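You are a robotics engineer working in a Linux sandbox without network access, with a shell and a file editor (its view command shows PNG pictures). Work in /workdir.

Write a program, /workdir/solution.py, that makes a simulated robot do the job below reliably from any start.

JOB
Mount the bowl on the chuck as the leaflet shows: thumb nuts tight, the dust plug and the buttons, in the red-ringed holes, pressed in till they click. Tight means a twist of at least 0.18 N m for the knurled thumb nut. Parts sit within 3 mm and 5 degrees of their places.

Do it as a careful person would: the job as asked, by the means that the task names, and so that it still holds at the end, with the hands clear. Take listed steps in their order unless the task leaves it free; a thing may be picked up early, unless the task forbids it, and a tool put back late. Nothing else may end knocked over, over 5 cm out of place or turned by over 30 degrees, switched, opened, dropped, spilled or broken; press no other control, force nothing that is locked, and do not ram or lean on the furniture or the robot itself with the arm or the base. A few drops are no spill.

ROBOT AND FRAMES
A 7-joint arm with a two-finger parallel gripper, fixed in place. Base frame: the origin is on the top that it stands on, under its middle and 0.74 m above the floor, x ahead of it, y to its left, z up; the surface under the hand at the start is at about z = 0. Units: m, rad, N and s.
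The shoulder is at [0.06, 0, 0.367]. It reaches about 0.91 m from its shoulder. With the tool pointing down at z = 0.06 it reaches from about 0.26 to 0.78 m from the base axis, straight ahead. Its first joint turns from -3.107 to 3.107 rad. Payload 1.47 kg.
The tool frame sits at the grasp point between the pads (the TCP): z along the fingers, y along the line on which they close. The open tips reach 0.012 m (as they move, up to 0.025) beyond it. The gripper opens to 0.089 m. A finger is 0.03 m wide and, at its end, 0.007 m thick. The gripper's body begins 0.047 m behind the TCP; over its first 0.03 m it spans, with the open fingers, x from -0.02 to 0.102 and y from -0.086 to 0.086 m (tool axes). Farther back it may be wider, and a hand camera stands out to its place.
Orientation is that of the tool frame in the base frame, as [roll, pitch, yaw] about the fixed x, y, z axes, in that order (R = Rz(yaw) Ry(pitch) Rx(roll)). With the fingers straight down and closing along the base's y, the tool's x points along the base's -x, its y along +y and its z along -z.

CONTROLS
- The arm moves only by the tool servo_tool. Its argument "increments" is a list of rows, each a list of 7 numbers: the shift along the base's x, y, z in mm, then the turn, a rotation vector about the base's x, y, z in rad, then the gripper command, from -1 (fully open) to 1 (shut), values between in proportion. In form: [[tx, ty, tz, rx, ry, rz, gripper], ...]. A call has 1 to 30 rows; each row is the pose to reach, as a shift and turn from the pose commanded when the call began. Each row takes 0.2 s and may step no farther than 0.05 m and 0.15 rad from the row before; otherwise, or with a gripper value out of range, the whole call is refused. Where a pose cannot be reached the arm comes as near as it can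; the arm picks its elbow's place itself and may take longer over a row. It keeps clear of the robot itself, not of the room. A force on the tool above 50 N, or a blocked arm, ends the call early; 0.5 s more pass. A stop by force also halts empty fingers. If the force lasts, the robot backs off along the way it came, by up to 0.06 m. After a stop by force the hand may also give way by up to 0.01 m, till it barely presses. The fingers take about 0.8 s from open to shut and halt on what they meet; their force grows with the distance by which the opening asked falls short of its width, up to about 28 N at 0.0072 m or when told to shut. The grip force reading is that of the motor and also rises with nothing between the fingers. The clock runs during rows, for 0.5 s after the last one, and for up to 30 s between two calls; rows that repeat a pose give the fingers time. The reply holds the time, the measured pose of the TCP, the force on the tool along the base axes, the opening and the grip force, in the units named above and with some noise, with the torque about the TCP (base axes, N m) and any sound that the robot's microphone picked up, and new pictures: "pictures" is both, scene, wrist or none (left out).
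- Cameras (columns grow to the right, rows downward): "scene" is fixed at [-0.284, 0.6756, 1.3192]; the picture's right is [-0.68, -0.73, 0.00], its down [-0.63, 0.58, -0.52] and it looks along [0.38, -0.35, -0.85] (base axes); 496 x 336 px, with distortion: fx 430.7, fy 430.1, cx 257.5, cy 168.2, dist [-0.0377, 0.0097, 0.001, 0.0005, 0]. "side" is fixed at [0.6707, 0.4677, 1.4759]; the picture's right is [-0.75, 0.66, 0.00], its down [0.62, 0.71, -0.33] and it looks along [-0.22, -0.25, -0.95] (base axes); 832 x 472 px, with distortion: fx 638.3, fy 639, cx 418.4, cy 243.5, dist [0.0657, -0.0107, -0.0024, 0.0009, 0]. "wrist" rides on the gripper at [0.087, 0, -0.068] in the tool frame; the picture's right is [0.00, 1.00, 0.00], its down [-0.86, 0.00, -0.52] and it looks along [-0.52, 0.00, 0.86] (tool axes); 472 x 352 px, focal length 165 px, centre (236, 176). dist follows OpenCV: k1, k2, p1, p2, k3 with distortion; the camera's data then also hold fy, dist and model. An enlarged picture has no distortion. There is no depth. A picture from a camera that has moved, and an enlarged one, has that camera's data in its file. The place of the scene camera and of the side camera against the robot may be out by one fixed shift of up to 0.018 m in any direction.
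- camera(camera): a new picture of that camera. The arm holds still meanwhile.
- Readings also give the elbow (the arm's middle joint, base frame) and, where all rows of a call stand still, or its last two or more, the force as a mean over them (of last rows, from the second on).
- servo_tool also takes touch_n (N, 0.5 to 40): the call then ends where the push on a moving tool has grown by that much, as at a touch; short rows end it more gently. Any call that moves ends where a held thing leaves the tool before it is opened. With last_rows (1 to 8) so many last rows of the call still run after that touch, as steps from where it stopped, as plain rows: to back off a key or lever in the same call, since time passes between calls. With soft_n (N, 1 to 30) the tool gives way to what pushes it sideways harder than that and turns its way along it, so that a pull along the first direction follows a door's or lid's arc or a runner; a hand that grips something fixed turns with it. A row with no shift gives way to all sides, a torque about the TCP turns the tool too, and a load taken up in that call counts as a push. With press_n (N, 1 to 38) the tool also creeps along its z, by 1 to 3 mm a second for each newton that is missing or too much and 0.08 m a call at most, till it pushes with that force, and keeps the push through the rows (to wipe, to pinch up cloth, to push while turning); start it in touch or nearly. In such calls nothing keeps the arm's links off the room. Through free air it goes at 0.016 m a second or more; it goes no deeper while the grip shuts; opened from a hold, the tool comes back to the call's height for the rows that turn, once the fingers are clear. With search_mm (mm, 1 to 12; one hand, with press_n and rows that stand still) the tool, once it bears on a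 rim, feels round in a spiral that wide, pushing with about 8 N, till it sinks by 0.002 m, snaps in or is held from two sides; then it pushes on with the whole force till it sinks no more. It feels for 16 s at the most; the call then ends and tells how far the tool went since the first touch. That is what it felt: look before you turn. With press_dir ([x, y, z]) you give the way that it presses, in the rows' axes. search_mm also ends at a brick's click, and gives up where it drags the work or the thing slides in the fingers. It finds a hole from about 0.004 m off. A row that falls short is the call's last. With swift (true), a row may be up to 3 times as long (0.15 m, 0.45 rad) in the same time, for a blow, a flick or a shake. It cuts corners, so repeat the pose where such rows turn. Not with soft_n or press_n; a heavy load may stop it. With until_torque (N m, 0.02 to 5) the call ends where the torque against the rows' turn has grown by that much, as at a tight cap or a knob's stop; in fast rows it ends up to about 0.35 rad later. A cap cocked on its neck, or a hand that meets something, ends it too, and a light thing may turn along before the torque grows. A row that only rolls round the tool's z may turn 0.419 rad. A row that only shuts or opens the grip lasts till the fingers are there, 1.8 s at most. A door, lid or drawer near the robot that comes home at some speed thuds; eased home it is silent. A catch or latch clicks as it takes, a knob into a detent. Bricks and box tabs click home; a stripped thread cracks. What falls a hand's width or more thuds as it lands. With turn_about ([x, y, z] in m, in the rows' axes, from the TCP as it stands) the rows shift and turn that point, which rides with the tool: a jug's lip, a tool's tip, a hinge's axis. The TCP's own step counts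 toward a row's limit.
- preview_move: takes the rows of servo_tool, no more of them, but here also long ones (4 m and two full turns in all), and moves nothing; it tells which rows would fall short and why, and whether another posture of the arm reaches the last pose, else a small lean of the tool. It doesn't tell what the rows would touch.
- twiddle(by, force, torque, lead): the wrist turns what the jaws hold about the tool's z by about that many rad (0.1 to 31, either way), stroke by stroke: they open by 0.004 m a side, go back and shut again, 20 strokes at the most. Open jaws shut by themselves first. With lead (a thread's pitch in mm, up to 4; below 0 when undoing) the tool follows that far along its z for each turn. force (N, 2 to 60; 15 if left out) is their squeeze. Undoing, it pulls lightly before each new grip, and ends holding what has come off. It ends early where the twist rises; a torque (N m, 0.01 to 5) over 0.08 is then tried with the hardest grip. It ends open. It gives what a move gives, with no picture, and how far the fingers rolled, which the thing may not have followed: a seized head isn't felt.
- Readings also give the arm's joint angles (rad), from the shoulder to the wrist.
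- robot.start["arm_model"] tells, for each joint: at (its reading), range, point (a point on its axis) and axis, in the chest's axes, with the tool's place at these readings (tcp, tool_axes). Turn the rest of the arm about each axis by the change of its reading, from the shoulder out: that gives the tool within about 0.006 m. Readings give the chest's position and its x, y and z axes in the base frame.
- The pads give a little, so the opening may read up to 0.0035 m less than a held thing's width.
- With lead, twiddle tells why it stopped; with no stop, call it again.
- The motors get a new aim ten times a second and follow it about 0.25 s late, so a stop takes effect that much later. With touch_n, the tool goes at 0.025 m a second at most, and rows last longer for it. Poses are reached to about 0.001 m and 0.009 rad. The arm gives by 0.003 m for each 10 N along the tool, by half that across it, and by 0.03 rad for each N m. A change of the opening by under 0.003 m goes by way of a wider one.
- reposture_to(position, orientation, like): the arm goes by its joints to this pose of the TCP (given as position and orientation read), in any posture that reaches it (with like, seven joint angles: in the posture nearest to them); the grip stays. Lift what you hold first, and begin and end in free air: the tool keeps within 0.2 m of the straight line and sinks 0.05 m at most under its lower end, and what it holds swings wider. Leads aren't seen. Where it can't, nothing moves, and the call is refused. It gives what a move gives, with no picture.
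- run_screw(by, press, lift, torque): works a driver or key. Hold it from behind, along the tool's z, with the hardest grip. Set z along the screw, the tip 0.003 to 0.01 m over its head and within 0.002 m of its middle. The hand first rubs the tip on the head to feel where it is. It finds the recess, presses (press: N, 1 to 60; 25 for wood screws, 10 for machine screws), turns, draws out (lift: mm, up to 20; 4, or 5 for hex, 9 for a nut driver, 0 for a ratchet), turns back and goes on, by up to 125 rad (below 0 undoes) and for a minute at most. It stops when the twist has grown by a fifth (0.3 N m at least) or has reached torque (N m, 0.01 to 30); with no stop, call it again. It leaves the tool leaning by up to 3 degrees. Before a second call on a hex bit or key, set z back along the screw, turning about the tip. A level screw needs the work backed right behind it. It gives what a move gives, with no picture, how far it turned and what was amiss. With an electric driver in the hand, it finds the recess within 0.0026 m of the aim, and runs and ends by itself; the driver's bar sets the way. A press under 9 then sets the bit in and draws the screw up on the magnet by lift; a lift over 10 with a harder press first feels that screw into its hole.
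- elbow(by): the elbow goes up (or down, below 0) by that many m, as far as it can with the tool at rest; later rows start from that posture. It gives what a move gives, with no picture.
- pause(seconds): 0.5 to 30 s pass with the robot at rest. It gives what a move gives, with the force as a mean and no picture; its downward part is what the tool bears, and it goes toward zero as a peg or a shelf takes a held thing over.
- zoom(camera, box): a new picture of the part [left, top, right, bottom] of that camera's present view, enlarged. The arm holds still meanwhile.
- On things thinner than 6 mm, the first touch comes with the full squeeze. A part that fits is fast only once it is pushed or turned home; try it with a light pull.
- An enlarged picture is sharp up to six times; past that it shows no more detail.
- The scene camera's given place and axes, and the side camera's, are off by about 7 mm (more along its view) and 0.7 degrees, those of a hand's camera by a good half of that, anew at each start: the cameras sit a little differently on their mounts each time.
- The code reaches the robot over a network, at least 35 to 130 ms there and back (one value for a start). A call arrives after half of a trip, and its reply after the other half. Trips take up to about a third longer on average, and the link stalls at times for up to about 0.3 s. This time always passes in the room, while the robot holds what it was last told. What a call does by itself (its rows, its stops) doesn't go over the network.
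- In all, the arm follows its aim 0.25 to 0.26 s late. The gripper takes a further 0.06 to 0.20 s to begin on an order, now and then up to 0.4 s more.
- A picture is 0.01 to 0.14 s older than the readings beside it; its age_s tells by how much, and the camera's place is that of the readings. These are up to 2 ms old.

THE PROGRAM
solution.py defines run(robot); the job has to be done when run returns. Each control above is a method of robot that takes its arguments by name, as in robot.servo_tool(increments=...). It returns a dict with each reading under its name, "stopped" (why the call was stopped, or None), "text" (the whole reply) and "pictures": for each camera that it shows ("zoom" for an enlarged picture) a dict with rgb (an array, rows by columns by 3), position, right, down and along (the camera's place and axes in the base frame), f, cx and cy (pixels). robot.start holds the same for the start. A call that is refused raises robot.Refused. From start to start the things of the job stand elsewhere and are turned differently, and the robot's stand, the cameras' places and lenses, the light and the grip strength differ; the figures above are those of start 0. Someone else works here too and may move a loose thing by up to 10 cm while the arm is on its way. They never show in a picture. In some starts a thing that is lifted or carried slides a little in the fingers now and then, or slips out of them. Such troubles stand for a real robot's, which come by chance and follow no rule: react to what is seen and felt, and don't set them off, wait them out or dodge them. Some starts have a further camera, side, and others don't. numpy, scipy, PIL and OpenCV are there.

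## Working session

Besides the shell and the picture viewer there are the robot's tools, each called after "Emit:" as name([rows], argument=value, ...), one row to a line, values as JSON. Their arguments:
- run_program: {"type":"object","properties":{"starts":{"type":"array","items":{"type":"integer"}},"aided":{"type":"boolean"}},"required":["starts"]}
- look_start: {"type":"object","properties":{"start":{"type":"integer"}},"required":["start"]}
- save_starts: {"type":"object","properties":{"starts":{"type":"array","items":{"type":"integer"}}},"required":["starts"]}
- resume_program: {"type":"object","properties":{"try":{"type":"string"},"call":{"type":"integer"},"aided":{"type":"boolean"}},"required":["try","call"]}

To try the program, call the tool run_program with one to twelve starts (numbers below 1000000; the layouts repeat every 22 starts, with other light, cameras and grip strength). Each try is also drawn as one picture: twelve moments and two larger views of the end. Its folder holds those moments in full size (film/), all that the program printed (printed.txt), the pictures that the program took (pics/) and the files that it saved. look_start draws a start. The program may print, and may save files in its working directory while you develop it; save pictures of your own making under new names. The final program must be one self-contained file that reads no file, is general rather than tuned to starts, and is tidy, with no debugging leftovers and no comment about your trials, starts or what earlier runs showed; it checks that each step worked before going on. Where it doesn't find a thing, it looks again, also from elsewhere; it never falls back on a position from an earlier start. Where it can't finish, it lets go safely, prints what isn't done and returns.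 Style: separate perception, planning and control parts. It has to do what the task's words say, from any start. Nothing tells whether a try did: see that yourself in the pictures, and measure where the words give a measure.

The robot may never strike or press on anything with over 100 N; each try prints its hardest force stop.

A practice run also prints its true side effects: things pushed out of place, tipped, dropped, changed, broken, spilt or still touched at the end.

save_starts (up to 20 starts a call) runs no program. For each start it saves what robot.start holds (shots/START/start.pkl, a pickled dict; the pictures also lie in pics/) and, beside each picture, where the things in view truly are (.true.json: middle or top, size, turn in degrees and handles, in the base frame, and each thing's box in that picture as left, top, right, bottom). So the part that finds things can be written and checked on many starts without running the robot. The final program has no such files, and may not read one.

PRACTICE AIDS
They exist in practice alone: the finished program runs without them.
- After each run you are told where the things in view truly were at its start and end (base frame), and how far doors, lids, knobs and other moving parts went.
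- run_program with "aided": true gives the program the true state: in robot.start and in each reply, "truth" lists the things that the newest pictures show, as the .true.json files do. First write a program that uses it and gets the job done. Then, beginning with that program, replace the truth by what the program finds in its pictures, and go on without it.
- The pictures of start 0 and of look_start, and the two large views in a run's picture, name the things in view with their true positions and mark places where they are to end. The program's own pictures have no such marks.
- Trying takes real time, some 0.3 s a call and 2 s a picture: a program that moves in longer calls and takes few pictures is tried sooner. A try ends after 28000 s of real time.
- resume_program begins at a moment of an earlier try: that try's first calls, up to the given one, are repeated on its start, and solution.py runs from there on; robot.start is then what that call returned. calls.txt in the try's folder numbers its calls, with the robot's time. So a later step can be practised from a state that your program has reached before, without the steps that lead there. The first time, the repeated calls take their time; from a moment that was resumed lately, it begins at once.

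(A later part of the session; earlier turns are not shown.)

```bash
cd /workdir && ls && wc -l src/*.py && cat mk.sh
```

```text
ba0.py
ba1.py
col0.py
dev.py
devdrop.py
devdrop2.py
devdrop3.py
devh.py
devr.py
devself.py
devx.py
dset.py
exp1.py
exp2.py
exp3.py
explib.py
geo.py
kin0.py
kinv.py
kinv2.py
lay.py
lg.sh
meas1.py
mk.sh
mont.py
mosaic0.py
pics
pics.py
runs
shots
solution.py
src
src_bak1
src_bak2
st.py
start0
state.py
t1.py
t10.py
t11.py
t12.py
t13.py
t14.py
t15.py
t16.py
t17.py
t18.py
t19.py
t2.py
t20.py
t21.py
t22.py
t23.py
t24.py
t25.py
t26.py
t27.py
t28.py
t29.py
t3.py
t30.py
t31.py
t32.py
t33.py
t34.py
t35.py
t36.py
t37.py
t38.py
t39.py
t4.py
t40.py
t41.py
t42.py
t43.py
t44.py
t45.py
t46.py
t47.py
t48.py
t49.py
t5.py
t50.py
t6.py
t7.py
t8.py
t9.py
t_plan.py
t_table.py
tmp
   325 src/a_shapes.py
   185 src/b_view.py
   314 src/b_view2.py
   226 src/c_plan.py
   331 src/c_plan2.py
   144 src/d_arm.py
   569 src/e_job.py
  2094 total
#!/bin/bash
cd /workdir
if [ "$1" = final ]; then cat src/[a-e]_*.py > solution.py
else cat src/[a-e]_*.py > solution.py; cat devx.py "$@" > tmp/x.py; sed '/^#DEVX/{r tmp/x.py
d}' dev.py >> solution.py; fi
python -c "compile(open('solution.py').read(),'s','exec')" && wc -l solution.py; python -m pyflakes solution.py 2>/dev/null | grep -v redefinition | head
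```

```bash
cd /workdir && cat src/e_job.py
```

```text
class Handler:
    """Looks for parts, takes them and puts them down."""

    SURVEY_HEIGHT = 0.34

    def __init__(self, robot):
        self.arm = Arm(robot)
        self.eye = Eye(robot, self.arm)
        self.start_views = [View(picture) for picture in robot.start["pictures"].values()]
        self.scene = Scene(TableMap(self.start_views), [cylinder(shift(), 1.5, 0, 0.27)])
        self.planner = Planner(self.arm.chain, self.scene)
        self.chuck = None
        self.hold = None          # on the part in the fingers
        self.taken = None         # that part as it last stood, till it is let go where it was meant to be

    # Getting about

    def travel(self, ways):
        """Goes to the beginning of the best way that can be got to and followed, and gives that way, or None."""
        arm, tried, blocked = self.arm, [], []
        for way in ways:
            if len(tried) == 8 or len(blocked) == 2:
                break
            if (any(Router.length(way.posture, posture) < 0.15 for posture in tried)
                    or any(np.abs(way.poses[0] - tool).max() < 0.4 for tool in blocked)):
                continue
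            tried.append(way.posture)
            opening = min(arm.asked_opening, way.opening)
            balls = self.hold.balls() if self.hold else hand_balls(opening)
            route = self.planner.route(arm.posture, way.posture, balls)
            if not route:
                continue
            arm.open_to(opening)
            if not self.follow(route):
                blocked.append(way.poses[0])
                continue
            if not self.hold:
                arm.open_to(way.opening)
            if len(way.poses) == 1 or arm.can_pass(way.poses[1:]):
                return way
            self.planner.spoilt.append(way.goal)
        return None

    def follow(self, route):
        """Passes the postures of a route; tells whether it could. Where the hand meets something, it goes back."""
        for posture in route:
            last = self.arm.posture
            arrived = self.arm.swing(posture)
            self.check_grip()
            if self.arm.force > 8:
                self.arm.swing(last)
                return False
            if not arrived:
                return False
        return True

    def check_grip(self):
        if self.hold and not self.arm.holds(self.hold.width):
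            raise Setback(f"the {self.hold.kind.name} is not in the fingers")

    def go_to(self, tool):
        """Brings the open hand to a pose in free air; tells whether it could."""
        ways = self.planner.followable([Way(tool[None], 0)], self.arm.posture, hand_balls(FULL_OPENING))
        return self.travel(ways) is not None

    def face(self, point, distance, **wishes):
        """Brings the camera to where it sees a point; tells whether it could."""
        return self.travel(self.planner.viewpoints(point, distance, self.arm.posture, **wishes)) is not None

    # Looking

    def survey(self, side=-1):
        """Sweeps the camera round over the table; gives the views."""
        views = []
        for azimuth in np.radians(np.arange(-125, 150, 25)):
            point = ARM_FOOT + polar(0.36, azimuth)
            tool = shift(*point, self.SURVEY_HEIGHT) @ tool_down(azimuth + side * np.pi / 2, 0.15)
            if self.scene.table.inside(point) > -0.03 and self.go_to(tool):
                views += self.eye.halves()
        return views

    def learn_scene(self):
        """Finds the table, the leaflet, the chuck and the loose things; gives the chuck's frame."""
        self.arm.rise_to(self.SURVEY_HEIGHT + 0.01, step=0.03)
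        views = []
        for side in (-1, 1):
            views += self.survey(side)
            table = self.scene.table = TableMap(views)
            for view in self.start_views:
                table.note(view)
            middle, leaflet = find_chuck(views, table), find_leaflet(views, table)
            if middle is None or leaflet is None:
                continue
            self.scene.fixed = leaflet_solids(leaflet) + [cylinder(shift(*middle), BOARD_RADIUS, 0, STUD_TOP)]
            views += self.circle(np.r_[middle, BOARD_TOP])
            fit = calibrate(views, middle)
            if fit is not None:
                chuck, self.eye.seat = fit
                views = [self.eye.corrected(view) for view in views]
                self.scene.table = TableMap(views)
                self.scene.fixed = leaflet_solids(leaflet) + chuck_solids(chuck)
                for view in views:
                    self.scene.note(view)
                return chuck
        raise Stuck("the chuck or the leaflet was not found")

    def circle(self, middle):
        """Views of the chuck with the hand turned many ways."""
        views, outward = [], bearing(middle[:2] - ARM_FOOT)
        for turn, tilt, ray, distance in ((-2.2, 0, 0.15, 0.3), (-1.1, 0.35, 0.15, 0.27), (0, 0, 0.15, 0.28),
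                                          (1.1, -0.2, 0.15, 0.3), (2.2, 0.2, 0.15, 0.3), (2.8, 0, 0.15, 0.25)):
            if self.go_to(aimed_at(middle, outward + turn, tilt, ray, distance)):
                views.append(self.eye.close_up(middle, 0.16))
        return views

    def look_round(self, spot):
        point = np.r_[spot[:2], 0.01]
        if self.face(point, 0.28):
            self.scene.note(self.eye.close_up(point, 0.2))

    def look_at_unseen(self):
        """Looks at the patches of the table that have not been seen bare, one at each step."""
        points, looked = self.scene.table.points, np.zeros_like(self.scene.table.bare)
        for _ in range(12):
            depth = cv2.distanceTransform((self.scene.unseen() & ~looked).astype(np.uint8), cv2.DIST_L2, 3)
            if not depth.any():
                return
            point = points[np.unravel_index(depth.argmax(), depth.shape)]
            looked |= np.linalg.norm(points - point, axis=-1) < 0.07
            yield self.look_round(point)

    def views_of(self, point, radius, without=None):
        """Pictures of a place, each from another side, for as long as they are asked for."""
        sights = []
        for _ in range(3):
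            if self.face(point, 0.12 + radius, without=without, unlike=sights):
                view = self.eye.close_up(point, radius)
                sights.append(view.sight(point))
                yield view

    def look_on_top(self, kind, frame, height):
        """Looks for a part that fell onto what stands at the frame; at the chuck, also under the jaws."""
        views = list(self.views_of(apply(frame, (0, 0, height)), 0.15))
        for angle in np.radians(np.arange(22.5, 360, 45)) if frame is self.chuck else ():
            point = apply(frame, (*polar(0.09, angle), 0.035))
            if self.face(point, 0.24, like=frame[:3, :3] @ (*polar(-0.8, angle), -0.6)):
                views.append(self.eye.close_up(point, 0.11))
        found = find_perched(views, kind, self.scene, frame, 0.13)
        if found:
            self.scene.things.append(found)
        else:
            for view in views:
                self.scene.note(view)

    def looks_for(self, kind, trail):
        """Looks in ever less likely places for a part, first along the trail on which it was lost."""
        yield from map(self.look_round, trail) if len(trail) else self.look_at_unseen()
        for side in (1, -1):
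            self.scene.table.bare[:] = False
            for view in self.survey(side):
                self.scene.note(view)
            yield
            yield from self.look_at_unseen()
            if kind.topples:
                yield self.look_on_top(kind, self.chuck, 0.125)
                yield from (self.look_on_top(kind, board.spot, 0.03) for board in self.scene.loose(PEG_BOARD))

    def search(self, kind, trail=()):
        """Looks for one more part of a kind; tells whether there is one."""
        known = len(self.scene.loose(kind))
        return any(len(self.scene.loose(kind)) > known for _ in self.looks_for(kind, trail))

    def inspect(self, thing):
        """Looks at a part and its neighbours from two sides, and notes just how they stand."""
        if thing.perched:
            return
        kind, middle, wide, close = thing.kind, thing.middle, [], []
        for _ in range(2):
            if not self.face(middle, 0.17 + 0.8 * kind.radius, without=thing, unlike=[view.sight(middle) for view in close]):
                break
            wide.append(self.eye.close_up(middle, 0.13 + 0.5 * kind.radius))
            self.scene.note(wide[-1])
            if thing not in self.scene.things:
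                raise Setback(f"the {kind.name} is not where it was")
            close.append(self.eye.close_up(thing.middle, 0.035 + kind.radius))
        if not close:
            raise Setback(f"the {kind.name} cannot be looked at")
        found, match = measure(close, thing, 0.015)
        if match < (0.4 if kind.topples else 0.7):
            self.scene.things.remove(thing)
            raise Setback(f"what was taken for a {kind.name} is none")
        thing.adopt(found)
        for other in self.scene.things:
            if other is not thing and other.blur > 0.0005 and np.linalg.norm(other.middle - thing.middle) < 0.1 + other.kind.radius:
                found, match = measure(wide, other, 0.012, fine=False)
                if match > (0.4 if other.kind.topples else 0.62):
                    other.adopt(found)

    # Taking and leaving

    def take(self, thing, seat):
        """Takes an inspected part, for its seat or to put it down in a better way."""
        if thing.askew and thing.failures < 3:
            raise NoHold(f"the {thing.kind.name} stands askew")
        arm, ways = self.arm, self.planner.take(thing, seat, self.arm.posture)
        can_leave = functools.cache(lambda hold: hold.ends == "seated" or bool(self.planner.put_down(thing, hold, arm.posture)))
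        way = self.travel(way for way in ways if can_leave(way.hold))
        if way is None:
            raise NoHold(f"the {thing.kind.name} cannot be reached")
        hover, near, goal, aside, away = way.poses
        if not thing.perched and bare_share(self.eye.close_up(thing.middle, 0.035 + thing.kind.radius), thing) > 0.3:
            raise Setback(f"the {thing.kind.name} is not where it was")
        arrived = arm.move(near, touch_n=5) and arm.move(goal, 0.005, touch_n=4)
        if not (arrived or thing.perched and np.linalg.norm(pose_gap(arm.tool, goal)[0]) < 0.007):
            arm.move(near, 0.01)
            arm.move(hover)
            self.planner.spoilt.append(goal)
            raise (NoHold if thing.failures % 2 else Setback)(f"the fingers could not get round the {thing.kind.name}")
        arm.shut()
        self.scene.things.remove(thing)
        self.hold, self.taken = replace(way.hold, tool=way.hold.tool @ np.linalg.inv(goal) @ arm.tool), thing
        if not (self.comes_loose() if thing.perched else arm.holds(way.hold.width)):
            self.let_go(way.opening)
        arm.move(aside, 0.005)
        arm.move(away, 0.012)
        if self.hold is None:
            self.planner.spoilt.append(goal)
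            raise Setback(f"the fingers did not close on the {thing.kind.name} as they should")
        self.check_grip()

    def comes_loose(self):
        """Tries with a light pull whether the fingers have shut on something loose."""
        grasp = self.arm.aim
        if self.still_holds() and not self.arm.move(shift(z=0.006) @ grasp, 0.001, touch_n=6):
            self.arm.move(grasp, 0.002)
            return False
        return self.still_holds()

    def jaw_has_slid(self):
        """Looks at a held jaw, and notes how it sits in the fingers if that has changed.

        The other parts hang straight, and how far they sank is felt when they land."""
        if self.hold.kind is not JAW or self.hold.hangs:
            return False
        tool = self.arm.tool
        frame = tool @ np.linalg.inv(self.hold.tool)
        found = jaw_in_hand(self.eye.close_up(frame[:3, 3], 1.1 * JAW.radius + 0.012), tool, frame)
        if found is None:
            self.hold = replace(self.hold, hangs=True)
            self.arm.rise_to(0.22)
            return True
        move, turn = pose_gap(frame, found)
        if np.linalg.norm(move) < 0.0012 and np.linalg.norm(turn) < 0.035:
            return False
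        self.hold = replace(self.hold, tool=np.linalg.inv(found) @ tool)
        return True

    def carry(self, plan):
        """Carries the held part to the beginning of the best of the planned ways; gives that way, or None."""
        self.jaw_has_slid()
        for _ in range(4):
            way = self.travel(plan())
            if way is None or not self.jaw_has_slid():
                break
        return way

    def put_down(self):
        """Puts the held part on a free spot of the table; gives it as it should then stand."""
        arm, thing = self.arm, self.taken
        if self.hold.ends == "seated":
            self.hold = replace(self.hold, ends="upright")
        way = self.carry(lambda: self.planner.put_down(thing, self.hold, arm.posture))
        if way is None:
            raise Stuck(f"there is no way to put the {thing.kind.name} down")
        _, near, goal, aside, away = way.poses
        if self.hold.hangs:
            self.lay_flat(way)
        elif arm.move(near, touch_n=4) and arm.move(shift(z=0.006) @ goal, 0.005, touch_n=3):
            arm.move(shift(z=-0.005) @ goal, 0.0005, touch_n=1.5)
        self.check_grip()
        self.let_go(way.opening)
        moves = thing.moves + (way.thing.stance == thing.stance)
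        placed = replace(way.thing, blur=0.002, failures=thing.failures, moves=moves)
        self.scene.things.append(placed)
        self.taken = None
        arm.move(aside, 0.008)
        arm.move(away)
        return placed

    def lay_flat(self, way):
        """Stands a hanging jaw on its far end and lowers the held end in an arc, so that its top comes up."""
        overhang = 1.05 * way.thing.frame[:3, :3] @ self.hold.overhang()
        for angle in np.radians([0, 20, 40, 60, 75, 90]):
            offset = overhang * (1 - np.sin(angle)) + np.linalg.norm(overhang) * np.cos(angle) * UP
            self.arm.move(shift(*offset) @ way.goal, 0.005, touch_n=8)

    def let_go(self, opening):
        self.arm.open_to(opening)
        self.hold = None

    def make_room(self, thing):
        """Pushes a part toward more room, or else takes away the part next to it."""
        arm = self.arm
        way = self.travel(self.planner.shoves(thing, arm.posture))
        if way is not None:
            _, near, start, end, aside, away = way.poses
            if arm.move(near, touch_n=5) and arm.move(start, 0.005, touch_n=3):
                arm.move(end, 0.003, touch_n=8)
            arm.move(shift(*pose_gap(end, aside)[0]) @ arm.aim, 0.008)
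            arm.rise_to(away[2, 3])
            return
        gaps = {other: np.linalg.norm(other.middle - thing.middle) - other.kind.radius - thing.kind.radius
                for other in self.scene.things if other is not thing and other.kind is not PEG_BOARD}
        other = min(gaps, key=lambda other: gaps[other] + 0.02 * other.failures, default=None)
        if other is not None and gaps[other] < 0.06:
            other.failures += 1
            self.inspect(other)
            self.take(other, None)
            self.put_down()

    def still_holds(self):
        """Whether the taken part is between the fingers at all, if perhaps turned."""
        self.hold = replace(self.hold, width=self.arm.opening) if self.hold and self.arm.opening > 0.002 else None
        return self.hold is not None

    def recover(self, thing, setback):
        """Empties the hand after a setback with a part, and looks again at where it happened."""
        thing.failures += 1
        while self.hold or setback:
            no_hold, setback = isinstance(setback, NoHold), None
            with contextlib.suppress(Setback):
                self.arm.rise_to(0.2 if self.still_holds() else 0.13)
                if self.hold:
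                    thing = self.put_down()
                elif no_hold:
                    self.make_room(thing)
        lost, self.taken = self.taken, None
        if lost:
            ends = lost.spot[:2, 3], self.arm.tool[:2, 3]
            self.search(lost.kind, np.linspace(*ends, int(np.linalg.norm(ends[1] - ends[0]) / 0.15 + 1.5)))
        else:
            self.look_round(thing.spot[:, 3])

    def stand_clear(self):
        """Sets down what the hand still holds, and lifts the hand."""
        with contextlib.suppress(Setback, Stuck):
            if self.still_holds():
                self.put_down()
        if self.still_holds():
            self.arm.move(shift(z=-lowest(self.arm.tool[None], self.hold.balls())[0]) @ self.arm.aim, 0.005, touch_n=3)
            self.let_go(self.hold.width + 0.01)
        self.arm.rise_to(0.3, 0.02)


class Job(Handler):
    """The leaflet's steps."""

    TWISTS = (0.25, 0.25, 0.25, 0.22, 0.22, 0.21)      # asked of a thumb nut in turn, all with a margin over 0.18 N m

    def run(self):
        self.chuck = self.learn_scene()
        self.seats = seats_on(self.chuck)
        self.clear_round_chuck()
        for seat in self.seats:
            if seat is self.seats_of(BUTTON)[0]:
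                self.find_red_holes()
            self.mount(seat)

    def seats_of(self, kind):
        return [seat for seat in self.seats if seat.kind is kind]

    def left_to_do(self):
        mounted = collections.Counter(seat.kind for seat in self.scene.mounted)
        return [f"{kind.name} ({kind.count - mounted[kind]})" for kind in PARTS if mounted[kind] < kind.count]

    def from_chuck(self, thing):
        return np.linalg.norm(thing.spot[:2, 3] - self.chuck[:2, 3])

    def would_be_hemmed_in(self, thing):
        """Whether a part would be hard to get at once the jaws are on."""
        self.scene.mounted = self.seats[:-1]
        ways = self.planner.take(thing, self.seats_of(thing.kind)[0], self.arm.posture)
        self.scene.mounted = []
        return not ways or ways[0].cost > 4

    def clear_round_chuck(self):
        """Moves away the small parts that the jaws would hem in."""
        cleared = set()
        for _ in range(30):
            waiting = [thing for thing in self.scene.loose(NUT) + self.scene.loose(BUTTON)
                       if self.from_chuck(thing) < 0.27 and thing not in cleared and thing.failures < 4]
            if not waiting:
                return
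            thing = min(waiting, key=lambda thing: (thing.failures, self.from_chuck(thing)))
            try:
                self.inspect(thing)
                if self.would_be_hemmed_in(thing):
                    self.take(thing, None)
                    thing = self.put_down()
                cleared.add(thing)
            except Setback as setback:
                self.recover(thing, setback)

    def mount(self, seat):
        """Finds a part for the seat, stands it up if need be, and makes it fast there."""
        kind, thing = seat.kind, None
        for _ in range(16):
            if not (self.scene.loose(kind) or self.search(kind)):
                raise Stuck(f"no further {kind.name} was found")
            if thing not in self.scene.things:
                thing = min(self.scene.loose(kind), key=lambda thing: (thing.failures, self.from_chuck(thing)))
            try:
                self.inspect(thing)
                self.take(thing, seat)
                if self.hold.ends == "seated":
                    return self.fit(seat)
                thing = self.put_down()
            except Setback as setback:
                self.recover(thing, setback)
                thing = None
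        raise Stuck(f"a {kind.name} could not be mounted")

    def fit(self, seat):
        """Brings the held part to its seat, makes it fast there, and checks that it is."""
        arm, kind, clicks = self.arm, seat.kind, self.arm.clicks
        for _ in range(2):
            way = self.carry(lambda: self.planner.seat(seat, [self.hold], arm.posture))
            if way is None:
                raise Setback(f"the {kind.name} cannot be brought over its seat")
            if self.insert(kind, way.poses[2]):
                break
            self.planner.spoilt.append(way.goal)
            self.withdraw(way, 0.004)
        else:
            raise Setback(f"the {kind.name} does not go onto its seat")
        if kind is NUT:
            self.screw_down(seat, way)
        else:
            self.let_go(way.opening)
            self.withdraw(way)
        self.scene.mounted.append(seat)
        if kind is JAW:
            self.look_at_rings(seat)
        elif kind is not NUT and not self.is_seen_on(seat):
            self.scene.mounted.remove(seat)
            if kind is BOWL:
                self.scene.things.append(replace(seat, blur=0.0))
                self.taken = None
            raise Setback(f"the {kind.name} is not on its seat")
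        self.taken = None
        if kind.clicks:
            self.press_home(seat, clicks)

    def withdraw(self, way, step=0.008):
        self.arm.move(shift(z=way.poses[-1][2, 3] - self.arm.aim[2, 3]) @ self.arm.aim, step)

    def insert(self, kind, goal):
        """Lowers the held part onto its stud or into its hole; tells whether it went in."""
        arm, clicks = self.arm, self.arm.clicks

        def left():
            self.check_grip()
            return arm.tool[2, 3] - goal[2, 3]

        if not arm.move(shift(z=kind.lead_in + 0.008) @ goal, 0.005, touch_n=4):
            return False
        arm.move(shift(z=-0.004) @ goal, 0.001, touch_n=3)
        if kind is NUT:
            if left() > kind.lead_in - 0.001:
                arm.feel_for_hole(8, 3)
            return left() < kind.lead_in + 0.002
        within = 0.003 if kind is JAW else 0.55 * kind.lead_in
        if kind.clicks and left() < kind.lead_in - 0.0015 and arm.clicks == clicks:
            arm.move(shift(z=-0.004) @ goal, 0.001, touch_n=11)
        for _ in range(2):
            if left() > within and arm.clicks == clicks:
                arm.feel_for_hole(8 if kind is BOWL else 12, 4)
            if kind.clicks and left() < kind.lead_in and arm.clicks == clicks:
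                arm.move(shift(z=-0.008) @ goal, 0.001, touch_n=18)
        if kind is BOWL and left() < within and np.linalg.norm(pose_gap(arm.tool, goal)[0][:2]) > 0.001:
            arm.move(shift(z=0.004) @ arm.aim, 0.002)
            arm.move(shift(z=0.003) @ goal, 0.001, touch_n=4)
            arm.move(shift(z=-0.004) @ goal, 0.001, touch_n=3)
        return left() < within or arm.clicks > clicks

    def screw_down(self, seat, way):
        """Turns the nut on its stud till it is tight, and feels whether it is down on its jaw."""
        arm = self.arm
        for _ in range(8):
            tight = self.tighten(way.goal)
            self.let_go(NUT.width + 0.008)
            self.withdraw(way)
            excess = self.press_top(seat, 3)
            if excess < -0.002:
                raise Setback("the thumb nut is not on its stud")
            if tight and excess < 0.0015:
                return
            self.planner.spoilt.append(way.goal)
            way = self.travel(self.planner.seat(seat, holds_to_mount(NUT), arm.posture))
            if way is None:
                break
            arm.move(shift(z=excess) @ way.goal, 0.005, touch_n=4)
        raise Stuck("a thumb nut does not get tight on its jaw")

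    def tighten(self, goal):
        """Turns the nut down, and follows it with the tool as far as the goal; tells whether it got tight."""
        arm, height = self.arm, self.arm.tool[2, 3] - goal[2, 3]
        for asked in self.TWISTS:
            turns, twist = arm.twiddle(THREAD_PITCH if height > 0.001 else 0.0001, asked)
            if twist is None or twist >= min(self.TWISTS):
                return twist is not None
            height = max(height - turns * THREAD_PITCH, 0)
            lag = arm.tool[2, 3] - goal[2, 3] - height
            if abs(lag) > 0.001:
                arm.move(shift(z=-lag) @ arm.aim, 0.005, touch_n=4)
        return False

    def press_home(self, seat, clicks):
        """Presses a part in its hole down flat, till there is one more click or it is felt to be all the way in."""
        for force in (25, 35):
            excess = self.press_top(seat, force)
            if self.arm.clicks > clicks:
                return
        if excess > 0.001:
            self.scene.mounted.remove(seat)
            raise Stuck(f"a {seat.kind.name} does not click home")

    def press_top(self, seat, force):
        """Presses on a mounted part with the shut fingertips; gives how far it stands over its seat."""
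        arm, way = self.arm, self.travel(self.planner.presses(seat, self.arm.posture))
        if way is None:
            raise Stuck(f"the top of a {seat.kind.name} cannot be reached")
        if arm.move(shift(z=0.004 + seat.kind.clicks * seat.kind.lead_in / 2) @ way.goal, 0.005, touch_n=4):
            arm.move(shift(z=-0.002 - 0.0004 * force) @ way.goal, 0.001, touch_n=force)
        excess = arm.tool[2, 3] - way.goal[2, 3]
        self.withdraw(way, 0.015)
        return excess

    def is_seen_on(self, seat):
        """Looks whether the part that was just let go is on its seat."""
        radius = 0.02 + seat.kind.radius
        views = itertools.chain([self.eye.close_up(seat.middle, radius)], self.views_of(seat.middle, radius, seat))
        return any(shows_mounted(view, seat) for view in views)

    def look_at_rings(self, jaw):
        """The middles of the red rings of a jaw on its seat."""
        rings = [None] * len(RED_HOLES)
        for view in self.views_of(apply(jaw.frame, RED_HOLES.mean(0)), 0.07, jaw):
            rings = [new if known is None else known for known, new in zip(rings, red_rings(view, jaw.frame, 0.004))]
            if all(ring is not None for ring in rings):
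                return rings
        raise Stuck("a jaw's red rings are not where they belong")

    def find_red_holes(self):
        """Puts the buttons' seats into the red rings."""
        rings = [ring for jaw in self.seats_of(JAW) for ring in self.look_at_rings(jaw)]
        for button, ring in zip(self.seats_of(BUTTON), rings):
            button.spot = shift(*ring - BUTTON_PIN * UP)


def run(robot):
    job = Job(robot)
    try:
        job.run()
    except (Stuck, robot.Refused) as trouble:
        print(f"Stopped, as {trouble}. Not mounted: {', '.join(job.left_to_do())}.")
    job.stand_clear()
```

```bash
cd /workdir && cat src/c_plan2.py src/d_arm.py
```

```text
TIP_CLEARANCE = 0.0025
ALL_ROUND = np.radians(np.arange(0, 360, 15))
TILTS = (-0.7, -0.5, -0.3, 0, 0.25, 0.5, 0.7, 0.9, 1.05, 1.15)
TONGUE_SITE = shift(0.0415 - JAW_AT)
WING_WIDTH = 0.061
WING_SITES = [shift(0.0905 - JAW_AT, y) @ spin(turn) for y in (-0.033, 0.033) for turn in (np.pi / 2, -np.pi / 2)]


@dataclass(eq=False)
class Hold:
    """A way to hold a part: the tool's pose in the part's frame, and what the part can do from there."""

    kind: Kind
    tool: np.ndarray
    width: float
    cost: float
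    ends: str = "seated"          # or the stance in which it is put back on the table
    hangs: bool = False           # it has tipped in the fingers, by a quarter turn at the most

    def overhang(self):
        """The level vector from the fingertips to the part's far end, in the part's frame."""
        along = np.cross(self.tool[:3, 1], UP)
        reaches = (np.vstack(self.kind.pieces) - (self.tool @ PINCH)[:3, 3]) @ along
        return along * reaches[np.abs(reaches).argmax()]

    def balls(self):
        """Balls that cover the shut hand and the part, in the tool frame."""
        points = np.vstack([piece[::4 if self.kind.is_round else 1] for piece in self.kind.pieces])
        points = np.vstack([points, (points + np.roll(points, 2, 0)) / 2])
        if self.hangs:
            points = np.vstack([points, points * 0.5 - np.linalg.norm(self.overhang()) * UP])
        points = apply(np.linalg.inv(self.tool), points)
        return np.vstack([hand_balls(self.width), np.c_[points, np.full(len(points), 0.0005)]])


def holding_pose(kind, width, lean, rests):
    """The tool's pose in a part's frame, as deep as leaves the fingertips clear of what the part rests on.

    Rests, the present one first, count in quarter turns from upright: 1 and -1 are lying, 2 is inverted."""
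    turned, tip = tool_down(0, lean), tip_reach(width)
    corners = apply(turned, [(-PAD_HALF_WIDTH, 0, tip), (PAD_HALF_WIDTH, 0, tip)])
    tilt = wrap(lean - rests[0] * np.pi / 2)
    pinch = apply(turned, (-0.008 * np.clip(tilt / 0.6, -1, 1) * kind.is_round, 0, tip - 0.008))
    x, z = -pinch[0], kind.waist - pinch[2]
    if 0 in rests:
        z = (TIP_CLEARANCE if any(rests) else kind.tips_at) - corners[:, 2].min()
    if 2 in rests:
        z = kind.height - TIP_CLEARANCE - corners[:, 2].max()
    for side in {1, -1} & set(rests):
        x = side * (kind.radius - TIP_CLEARANCE - (side * corners[:, 0]).max())
    return shift(x, 0, z) @ turned


def holds_to_mount(kind):
    """Holds on an upright part with which it can go to its seat. A jaw is held by its tongue."""
    sites = [(TONGUE_SITE, 0), (TONGUE_SITE @ spin(np.pi), 1.5)] if kind is JAW else [(shift(), 0)]
    return [Hold(kind, site @ holding_pose(kind, kind.width, lean, [0]), kind.width, cost + 2 * abs(lean))
            for site, cost in sites for lean in kind.leans]


def holds_to_turn(kind, stance):
    """Holds with which a fallen part can be put down a quarter turn nearer to upright."""
    if stance == "upright":
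        return []
    ends, steep, flat = ("upright", [1, 0], [-1, 0]) if stance == "lying" else ("lying", [2, 1], [2, -1])
    return [Hold(kind, holding_pose(kind, kind.width, tilt + rest * np.pi / 2, rests), kind.width, cost, ends)
            for tilt in (-0.4, -0.47) for rests, rest, cost in ((steep, steep[0], 0), (flat, flat[1], 1.5))]


def holds_to_move(kind, stance):
    """Holds with which a part can be put elsewhere on the table as it stands."""
    if kind is JAW:
        return [replace(hold, cost=4 + hold.cost / 3, ends=stance) for hold in holds_to_mount(kind)] + [
            Hold(kind, site @ holding_pose(kind, WING_WIDTH, 0, [0]), WING_WIDTH, 5, stance) for site in WING_SITES]
    holds = []
    for rest in {"upright": [0], "lying": [1, -1], "inverted": [2]}[stance]:
        for tilt in TILTS:
            tool = holding_pose(kind, kind.width, tilt + rest * np.pi / 2, [rest])
            offsets = (0, 0.008, -0.008) if abs(tilt) < 0.4 else (0, -0.005 * np.sign(tilt))
            holds += [Hold(kind, tool @ shift(off * np.cos(tilt), 0, off * np.sin(tilt)), kind.width,
                           4 + abs(tilt) + 60 * abs(off), stance) for off in (offsets if kind.topples else [0])]
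    if stance == "lying":
        middle = apply(kind.rest(stance), (0, 0, kind.height / 2))
        endwise = shift(middle[0], 0, tip_reach(kind.height) + TIP_CLEARANCE) @ tool_down(np.pi / 2)
        holds.append(Hold(kind, np.linalg.inv(kind.rest(stance)) @ endwise, kind.height, 6, stance))
    return holds


def holds_to_fetch(kind):
    """Wide holds on the middle of a perched part, however it lies."""
    width, sunk = max(kind.width, kind.height), shift(z=kind.waist - 0.007 - kind.tips_at)
    return [Hold(kind, shift(-back * np.sign(tilt), 0, up) @ sunk @ holding_pose(kind, width, tilt, [0]), width,
                 abs(tilt) + 200 * (up + back), "upright")
            for tilt in TILTS for back, up in ((0, 0), (0, 0.004), (0.005, 0.002))]


@dataclass(eq=False)
class Way:
    """Poses that the tool passes in straight lines: in from free air, to the goal in the middle, and out again."""

    poses: np.ndarray
    cost: float
    hold: Hold = None
    opening: float = FULL_OPENING
    thing: Thing = None           # the part as it stands at the goal
    rolls: bool = False           # the wrist needs room to roll both ways at the goal
    posture: np.ndarray = None    # at the first pose

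    @property
    def goal(self):
        return self.poses[len(self.poses) // 2]


def aimed_at(target, heading, tilt, ray, distance):
    """The tool's pose at which its camera sees the target so far off, `ray` away from the fingers' direction."""
    sight = distance * np.array([-np.sin(ray), 0, np.cos(ray)])
    return shift(*target) @ tool_down(heading, tilt) @ shift(*-(CAMERA_ON_TOOL + sight))


class Planner:
    """Chooses viewpoints, holds and ways that keep the robot clear of the scene."""

    FLOOR = 0.075                 # routes stay above this, as loose things may have been moved
    HOVER, HOVER_ON_CHUCK = 0.10, 0.145
    SHOVE = 0.035

    def __init__(self, chain, scene):
        self.chain, self.scene = chain, scene
        self.spoilt = []          # goals at which something went wrong

    def space(self, without=None, floor=False):
        solids = self.scene.solids(without) + [cylinder(shift(), 1.5, 0, self.FLOOR)] * floor
        return Space(self.chain, solids, self.scene.table.walls())

    def route(self, start, goal, balls):
        return Router(self.space(floor=True), balls, start, goal).find()

    def followable(self, ways, posture, balls, without=None):
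        """The ways that the arm can follow, each with a posture to begin in; the best first."""
        if not ways:
            return []
        space = self.space(without)
        ways = sorted((replace(way, cost=way.cost + self._doubt(way)) for way in ways), key=lambda way: way.cost)
        poses = np.array([way.poses for way in ways])
        usual, unusual = self.chain.postures_for(poses[:, 0], False), self.chain.postures_for(poses[:40, 0], True)
        near, reached = self.chain.solve(poses[:40, 0], np.tile(posture, (len(poses[:40]), 1)))
        firsts = np.vstack([usual[0], unusual[0], near[reached]])
        owners = np.concatenate([usual[1], unusual[1], np.nonzero(reached)[0]])
        if not len(firsts):
            return []
        postures, gaps, room = firsts, np.inf, np.inf
        for step in range(poses.shape[1]):
            postures, reached = self.chain.solve(poses[owners, step], postures)
            gaps = np.minimum(gaps, np.where(reached, space.arm_gaps(postures, balls), -1))
            room = np.minimum(room, np.minimum(self.chain.room_to_limits(postures), postures[:, 3] - 0.45))
        costs = np.array([way.cost for way in ways])[owners] + 0.6 * Router.length(firsts, posture)
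        costs += 50 * np.maximum(0.025 - gaps, 0) + 4 * np.maximum(0.3 - room, 0)
        costs += 0.5 * np.abs(firsts[:, 2]) + 0.3 * np.abs(firsts[:, 4])
        costs += 2 * np.maximum(np.abs(firsts[:, 6]) - 1.2, 0) * np.array([way.rolls for way in ways])[owners]
        order = [index for index in np.argsort(costs) if gaps[index] > 0.003 and room[index] > 0.06]
        return [replace(ways[owners[index]], cost=costs[index], posture=firsts[index]) for index in order]

    def _doubt(self, way):
        """The added cost of a way for its likeness to those that went wrong."""
        gaps = [np.linalg.norm(pose_gap(way.goal, goal), axis=1) for goal in self.spoilt]
        return sum(4 * max(1 - move / 0.03 - turn / 0.8, 0) for move, turn in gaps)

    def viewpoints(self, target, distance, posture, without=None, like=-UP, unlike=()):
        """Poses from which the hand camera sees a point, in a direction near to one and far from others."""
        choices = np.array(list(itertools.product(np.radians(np.arange(0, 360, 24)), (-0.45, 0, 0.35, 0.7, 1.0),
                                                  (0.03, 0.5), distance + np.array([0, 0.08, 0.2]))))
        tools = np.array([aimed_at(target, *choice) for choice in choices])
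        _, tilts, _, distances = choices.T
        sights = (target - (tools @ np.r_[CAMERA_ON_TOOL, 1])[:, :3]) / distances[:, None]
        costs = 5 * (distances - distance) + 0.3 * np.abs(tilts)
        costs += np.arccos(np.clip(sights @ like, -1, 1)) * (3 if like[2] > -1 else 0.3 if unlike else 1.5)
        for other in unlike:
            costs += 6 * np.maximum(0.55 - np.arccos(np.clip(sights @ other, -1, 1)), 0)
        along = np.linspace(0.02, distance, 20)
        lines = target - along[:, None] * sights[:, None]
        beside = np.min([solid.distance(lines) for solid in self.scene.solids(without) + STAND], (0, 2))
        costs += 150 * np.maximum(0.02 - beside, 0)
        balls = hand_balls(FULL_OPENING)
        gaps = self.space(floor=True).hand_gaps(tools, balls)
        ways = [Way(tool[None], cost) for tool, cost, gap, free in zip(tools, costs, gaps, beside)
                if gap > 0.015 and free > 0]
        return self.followable(ways, posture, balls)

    def _legs(self, space, goals, balls, sidesteps, height):
        """For each goal, the roomiest way up to free air by one of the sidesteps.

        Gives the ways' poses, their room at the goal and at their tightest, and their costs."""
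        options = []
        for sidestep in sidesteps:
            near, hover = goals.copy(), goals.copy()
            near[:, :3, 3] += sidestep
            hover[:, :3, 3] = near[:, :3, 3] + np.maximum(height - lowest(near, balls), 0.005)[:, None] * UP
            passed = np.concatenate([np.linspace(goals, near, 7), np.linspace(near, hover, 6)[1:]])
            gaps = space.hand_gaps(passed.reshape(-1, 4, 4), balls).reshape(len(passed), -1)
            costs = 200 * np.maximum(0.012 - gaps.min(0), 0) + 10 * np.linalg.norm((near - goals)[:, :2, 3], axis=1)
            options.append((np.stack([goals, near, hover], 1), gaps[0], gaps.min(0), costs))
        best = np.argmin([costs for *_, costs in options], 0), np.arange(len(goals))
        return [np.array(column)[best] for column in zip(*options)]

    def _ways(self, thing, hold, purpose):
        """The ways to a part's place with this hold: to "take" it, to "leave" it there, or to "seat" it."""
        space = self.space(thing)
        turns = [0] if not thing.kind.is_round else [0, np.pi] if thing.stance == "lying" else ALL_ROUND
        goals = np.array([thing.frame @ spin(turn) @ hold.tool for turn in turns])
        hand = hand_balls(hold.width + 0.007)
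        goals = goals[(space.hand_gaps(goals, hand) > 0.001) & (lowest(goals, hand[hand[:, 3] > 0]) > 0.003)
                      & (goals[:, 2, 2] < -0.2)]
        if not len(goals):
            return []
        outward = np.r_[polar(1, bearing(thing.spot[:2, 3])), 0.3]
        backs = (0.04, 0.08, 0.12) if thing.perched else (0.04, 0.08) if purpose == "take" else ()
        height = self.HOVER_ON_CHUCK if purpose == "seat" or thing.perched else self.HOVER
        loaded, at_goal, tightest, loaded_costs = self._legs(
            space, goals, hold.balls(), [0.04 * UP] + [back * outward for back in backs], height)
        can_carry = tightest > np.minimum(at_goal, 0.002) - 0.001
        if purpose == "seat" or thing.perched:
            loaded_costs, can_carry = 0, True
        ways = {}
        for spare, narrow in ((0.016, 0.0), (0.007, 0.7)):
            opening = hold.width + spare
            empty, _, tightest, costs = self._legs(
                space, goals, hand_balls(opening), [0.04 * UP] + [-back * goals[:, :3, 2] for back in backs], height)
            costs += hold.cost + narrow + 0.3 * loaded_costs
            inward, away = (loaded, empty) if purpose != "take" else (empty, empty if thing.perched else loaded)
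            for index in np.nonzero((tightest > 0.001) & can_carry)[0]:
                if index not in ways or costs[index] < ways[index].cost:
                    ways[index] = Way(np.concatenate([inward[index, :0:-1], away[index]]), costs[index], hold,
                                      opening, thing, rolls=purpose == "seat" and thing.kind is NUT)
        return list(ways.values())

    def _best_ways(self, things, holds, purpose, posture):
        ways = [way for thing in things for hold in holds for way in self._ways(thing, hold, purpose)]
        return self.followable(ways, posture, hand_balls(holds[0].width + 0.016), things[0]) if ways else []

    def free_spots(self, thing):
        """Places in easy reach with much room round them, the best first and well apart."""
        points = self.scene.table.points[::4, ::4].reshape(-1, 3)
        radius = np.linalg.norm(points[:, :2] - ARM_FOOT, axis=1)
        usable = (self.scene.table.inside(points) > 0.12) & (radius > 0.3) & (radius < 0.68)
        points, radius = points[usable], radius[usable]
        room = np.min([solid.distance(points + 0.01 * UP) for solid in self.scene.solids(thing) + STAND], 0)
        room -= thing.kind.radius
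        costs = 30 * np.maximum(0.09 - room, 0) + 4 * np.abs(radius - 0.45)
        costs += np.linalg.norm(points - thing.spot[:3, 3], axis=1) + 10 * (room < 0.02)
        costs += 3 * (np.linalg.norm(points - thing.spot[:3, 3], axis=1) < 0.03) * (thing.failures > 0)
        spots = []
        for _ in range(4):
            spots.append(points[costs.argmin()])
            costs[np.linalg.norm(points - spots[-1], axis=1) < 0.09] = np.inf
        return spots

    def put_down(self, thing, hold, posture):
        """Ways to put a held part on a free spot of the table, if possible so that it is easy to go on from there."""
        turns = [0] if hold.kind.is_round and hold.ends != "lying" else np.radians(np.arange(-125, 126, 25))
        next_holds = holds_to_turn(hold.kind, hold.ends) or holds_to_mount(hold.kind)[:1]
        for choosy, spot in itertools.product((True, False), self.free_spots(thing)):
            outward = shift(*spot) @ spin(bearing(spot[:2] - ARM_FOOT))
            places = [Thing(hold.kind, outward @ spin(turn), hold.ends) for turn in turns]
            if choosy:
                easy = {way.thing for way in self._best_ways(places, next_holds, "take", posture) if way.cost < 3}
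                places = [place for place in places if place in easy]
            ways = self._best_ways(places, [hold], "leave", posture)
            if ways:
                return ways
        return []

    def seat(self, seat, holds, posture):
        return self._best_ways([seat], [hold for hold in holds if not hold.hangs], "seat", posture)

    def presses(self, seat, posture):
        """Ways to press on the top of a mounted part with the shut fingertips, flat if that can be."""
        space, balls, ways = self.space(seat), hand_balls(0), []
        for lean in seat.kind.leans:
            tips = tool_down(0, lean) @ shift(np.sign(lean) * PAD_HALF_WIDTH, 0, -tip_reach(0))
            goals = np.array([seat.frame @ shift(z=seat.kind.height) @ spin(turn) @ tips for turn in ALL_ROUND])
            legs, _, tightest, costs = self._legs(space, goals, balls, [0.02 * UP], self.HOVER_ON_CHUCK)
            ways += [Way(leg[[2, 0, 2]], cost + 15 * abs(lean), opening=0.0)
                     for leg, gap, cost in zip(legs, tightest, costs) if gap > 0.003]
        return self.followable(ways, posture, balls, seat)

    def take(self, thing, seat, posture):
        """Ways to take a part: straight to its seat if that is easy, else to stand better on the table."""
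        if thing.perched:
            return self._best_ways([thing], holds_to_fetch(thing.kind), "take", posture)
        holds = holds_to_turn(thing.kind, thing.stance)
        if seat is not None and thing.stance == "upright":
            costs = {}
            for way in self.seat(seat, holds_to_mount(thing.kind), posture):
                costs.setdefault(way.hold, way.cost)
            holds = [replace(hold, cost=cost - min(costs.values())) for hold, cost in costs.items()]
        ways = self._best_ways([thing], holds, "take", posture)
        if not ways or (ways[0].cost > 5 and not thing.moves):
            ways += self._best_ways([thing], holds_to_move(thing.kind, thing.stance), "take", posture)
        return sorted(ways, key=lambda way: way.cost)

    def shoves(self, thing, posture):
        """Ways to push a hemmed-in part toward more room with the shut fingertips."""
        space, balls, points = self.space(thing), hand_balls(0), np.vstack(thing.pieces())
        part = np.c_[points[::3], np.zeros(len(points[::3]))]
        ways = []
        for heading in ALL_ROUND:
            course = shift(*thing.middle[:2]) @ spin(heading)
            stroke = self.SHOVE * course[:3, 0]
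            room = space.hand_gaps(np.array([shift(*share * stroke) for share in np.linspace(0, 1, 6)]), part)
            if room.min() < min(room[0], 0.001) - 0.001 or self.scene.table.inside(thing.middle + stroke) < 0.04:
                continue
            behind = apply(np.linalg.inv(course), points)[:, 0].min() - 0.013
            for aside, side, tilt in itertools.product((0, -0.007, 0.007, -0.013, 0.013), (-1, 1), (0, 0.3, 0.6, 0.9)):
                tool = tool_down(side * np.pi / 2, tilt)
                tips = apply(tool, (0, 0, tip_reach(0)))
                start = course @ shift(behind, aside - tips[1], TIP_CLEARANCE - lowest(tool[None], balls)[0]) @ tool
                cost = 100 * (Space.FAR - room[-1]) + 40 * abs(aside) + 0.5 * tilt
                ways.append(Way(np.array([start, shift(*stroke + 0.005 * course[:3, 0]) @ start]), cost, opening=0.0))
        strokes = np.array([np.linspace(*way.poses, 6) for way in ways]).reshape(-1, 4, 4)
        ways = [way for way, gaps in zip(ways, space.hand_gaps(strokes, balls).reshape(-1, 6)) if gaps.min() > 0.0015]
        if not ways:
            return []
        ends = np.array([way.poses for way in ways]).reshape(-1, 4, 4)
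        legs, _, tightest, costs = self._legs(space, ends, balls, [0.04 * UP, -0.06 * ends[:, :3, 2]], self.HOVER)
        return self.followable([
            replace(way, poses=np.concatenate([inward[::-1], away]), cost=way.cost + 0.3 * cost.sum())
            for way, (inward, away), gaps, cost in zip(
                ways, legs.reshape(-1, 2, 3, 4, 4), tightest.reshape(-1, 2), costs.reshape(-1, 2))
            if gaps.min() > 0.001], posture, balls, thing)


# =============================================================================
# Control: the arm's motions, the hand camera, and the steps of the job
# =============================================================================

class Setback(Exception):
    """A step went wrong in a way that calls for a new look and another try."""


class NoHold(Setback):
    """A part cannot be grasped the way it lies."""


class Stuck(Exception):
    """The job cannot go on."""


class Arm:
    """The robot's controls in terms of tool poses and gripper openings.

    `tool` is the measured pose, and `aim` the commanded one, from which the rows of a call count."""

    def __init__(self, robot):
        self.robot = robot
        self.chain = Chain(robot.start)
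        self.asked_opening = FULL_OPENING
        self.clicks = 0
        self.note(robot.start)
        self.aim = self.tool

    def note(self, reply):
        self.tool = pose(reply["position"], Rotation.from_euler("xyz", reply["orientation"]).as_rotvec())
        self.posture = np.array(reply["joint angles"])
        self.opening, self.force = reply["grip_width"], np.linalg.norm(reply["force"])
        self.clicks += any(sound in str(reply.get("heard")) for sound in ("snap", "click"))
        return reply

    def _arrived(self, reply, goal):
        """Notes the reply to a move, and tells whether the tool got to its goal."""
        self.note(reply)
        miss = np.linalg.norm(pose_gap(self.tool, goal)[0])
        self.aim = self.tool if reply["stopped"] or miss > 0.003 else goal
        return not reply["stopped"] and miss < 0.006

    def _rows(self, tools):
        command = float(np.clip(1 - 2 * self.asked_opening / FULL_OPENING, -1, 1))
        gaps = [pose_gap(self.aim, tool) for tool in tools]
        return [[*map(float, 1000 * move), *map(float, turn), command] for move, turn in gaps]

    def _servo(self, tools, **options):
        return self.robot.servo_tool(increments=self._rows(tools), **options)

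    def can_pass(self, tools):
        """Asks the robot whether it can pass these poses, which differ by shifts alone."""
        legs = [np.linspace(first, second, 6)[1:] for first, second in zip([self.aim, *tools], tools)]
        return "would fall short" not in self.robot.preview_move(increments=self._rows(np.concatenate(legs)))["text"]

    def move(self, goal, step=0.03, **options):
        """Moves the tool in a straight line; tells whether it got there without being stopped."""
        start, (move, turn) = self.aim, pose_gap(self.aim, goal)
        count = int(max(np.linalg.norm(move) / step, np.linalg.norm(turn) / 0.12)) + 1
        tools = [pose(start[:3, 3] + share * move, share * turn) @ shift(*-start[:3, 3]) @ start
                 for share in np.arange(1, count + 1) / count]
        calls = [tools[first:first + 30] for first in range(0, count, 30)]
        return all(self._arrived(self._servo(rows, **options), rows[-1]) for rows in calls)

    def rise_to(self, height, step=0.01):
        return self.tool[2, 3] > height or self.move(shift(z=height - self.tool[2, 3]) @ self.aim, step)

    def swing(self, posture, halvings=3):
        """Goes to a posture by the joints, in shorter legs if need be; tells whether it got there."""
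        tool = self.chain.tool_poses(posture)[0]
        angles = Rotation.from_matrix(tool[:3, :3]).as_euler("xyz")
        try:
            reply = self.robot.reposture_to(position=tool[:3, 3].tolist(), orientation=angles.tolist(),
                                            like=posture.tolist())
        except self.robot.Refused:
            if not halvings:
                return self.move(tool)
            return all(self.swing(stop, halvings - 1) for stop in ((self.posture + posture) / 2, posture))
        return self._arrived(reply, tool)

    def open_to(self, opening):
        if opening != self.asked_opening:
            self.asked_opening = opening
            self.note(self._servo([self.aim] * (1 if opening else 2)))

    def shut(self):
        self.open_to(0.0)

    def holds(self, width):
        return width - 0.0045 < self.opening < width + 0.002

    def feel_for_hole(self, force, search_mm):
        """Feels round in a spiral till what the tool holds sinks, and presses that down."""
        self.note(self._servo([self.aim] * 5, press_n=force, press_dir=[0, 0, -1], search_mm=search_mm))
        self.aim = self.tool

    def twiddle(self, lead, torque):
        """Turns what is between the fingers clockwise for a while.

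        Gives the number of turns, and the twist at which it would turn no farther:
        0 if it still turns, None if the arm gave up."""
        reply = self.note(self.robot.twiddle(by=31, lead=1000 * lead, torque=torque))
        self.aim, self.asked_opening = self.tool, self.opening
        turns, stopped = reply.get("fingers rolled", 0) / (2 * np.pi), reply["stopped"]
        if not stopped:
            return turns, 0.0
        slipped_at = re.search(r"at about ([\d.]+) N m", stopped)
        return turns, float(slipped_at[1]) if slipped_at else torque if "torque" in stopped else None


class Eye:
    """The hand camera. Its pose is reckoned from the tool's, and corrected by its seat on the hand."""

    def __init__(self, robot, arm):
        self.robot, self.arm = robot, arm
        self.lens = View(robot.start["pictures"]["wrist"])
        self.mount = np.linalg.inv(arm.tool) @ self.lens.given
        self.seat = np.eye(4)

    def _take(self, centre, zoom):
        half = self.lens.size / 2 / zoom
        centre = np.clip(centre, half, self.lens.size - half)
        reply = self.robot.zoom(camera="wrist", box=np.r_[centre - half, centre + half].tolist())
        view = View(reply["pictures"]["zoom"], self.lens)
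        view.given = self.arm.tool @ self.mount
        view.hand = [apply(self.arm.tool, piece) for piece in hand_pieces(self.arm.opening)]
        return self.corrected(view)

    def corrected(self, view):
        return view.place(view.given @ self.seat)

    def halves(self):
        """The two halves of the view ahead of the fingers."""
        return [self._take((x, 0), 1.68) for x in (0, self.lens.size[0])]

    def close_up(self, point, radius):
        """A picture that just shows this much round a point."""
        frame = self.arm.tool @ self.mount @ self.seat
        distance = np.linalg.norm(point - frame[:3, 3])
        zoom = self.lens.size[1] / 2 / self.lens.focal[0] * distance / radius
        return self._take(self.lens.project(point, frame), np.clip(zoom, 1, 6))
```

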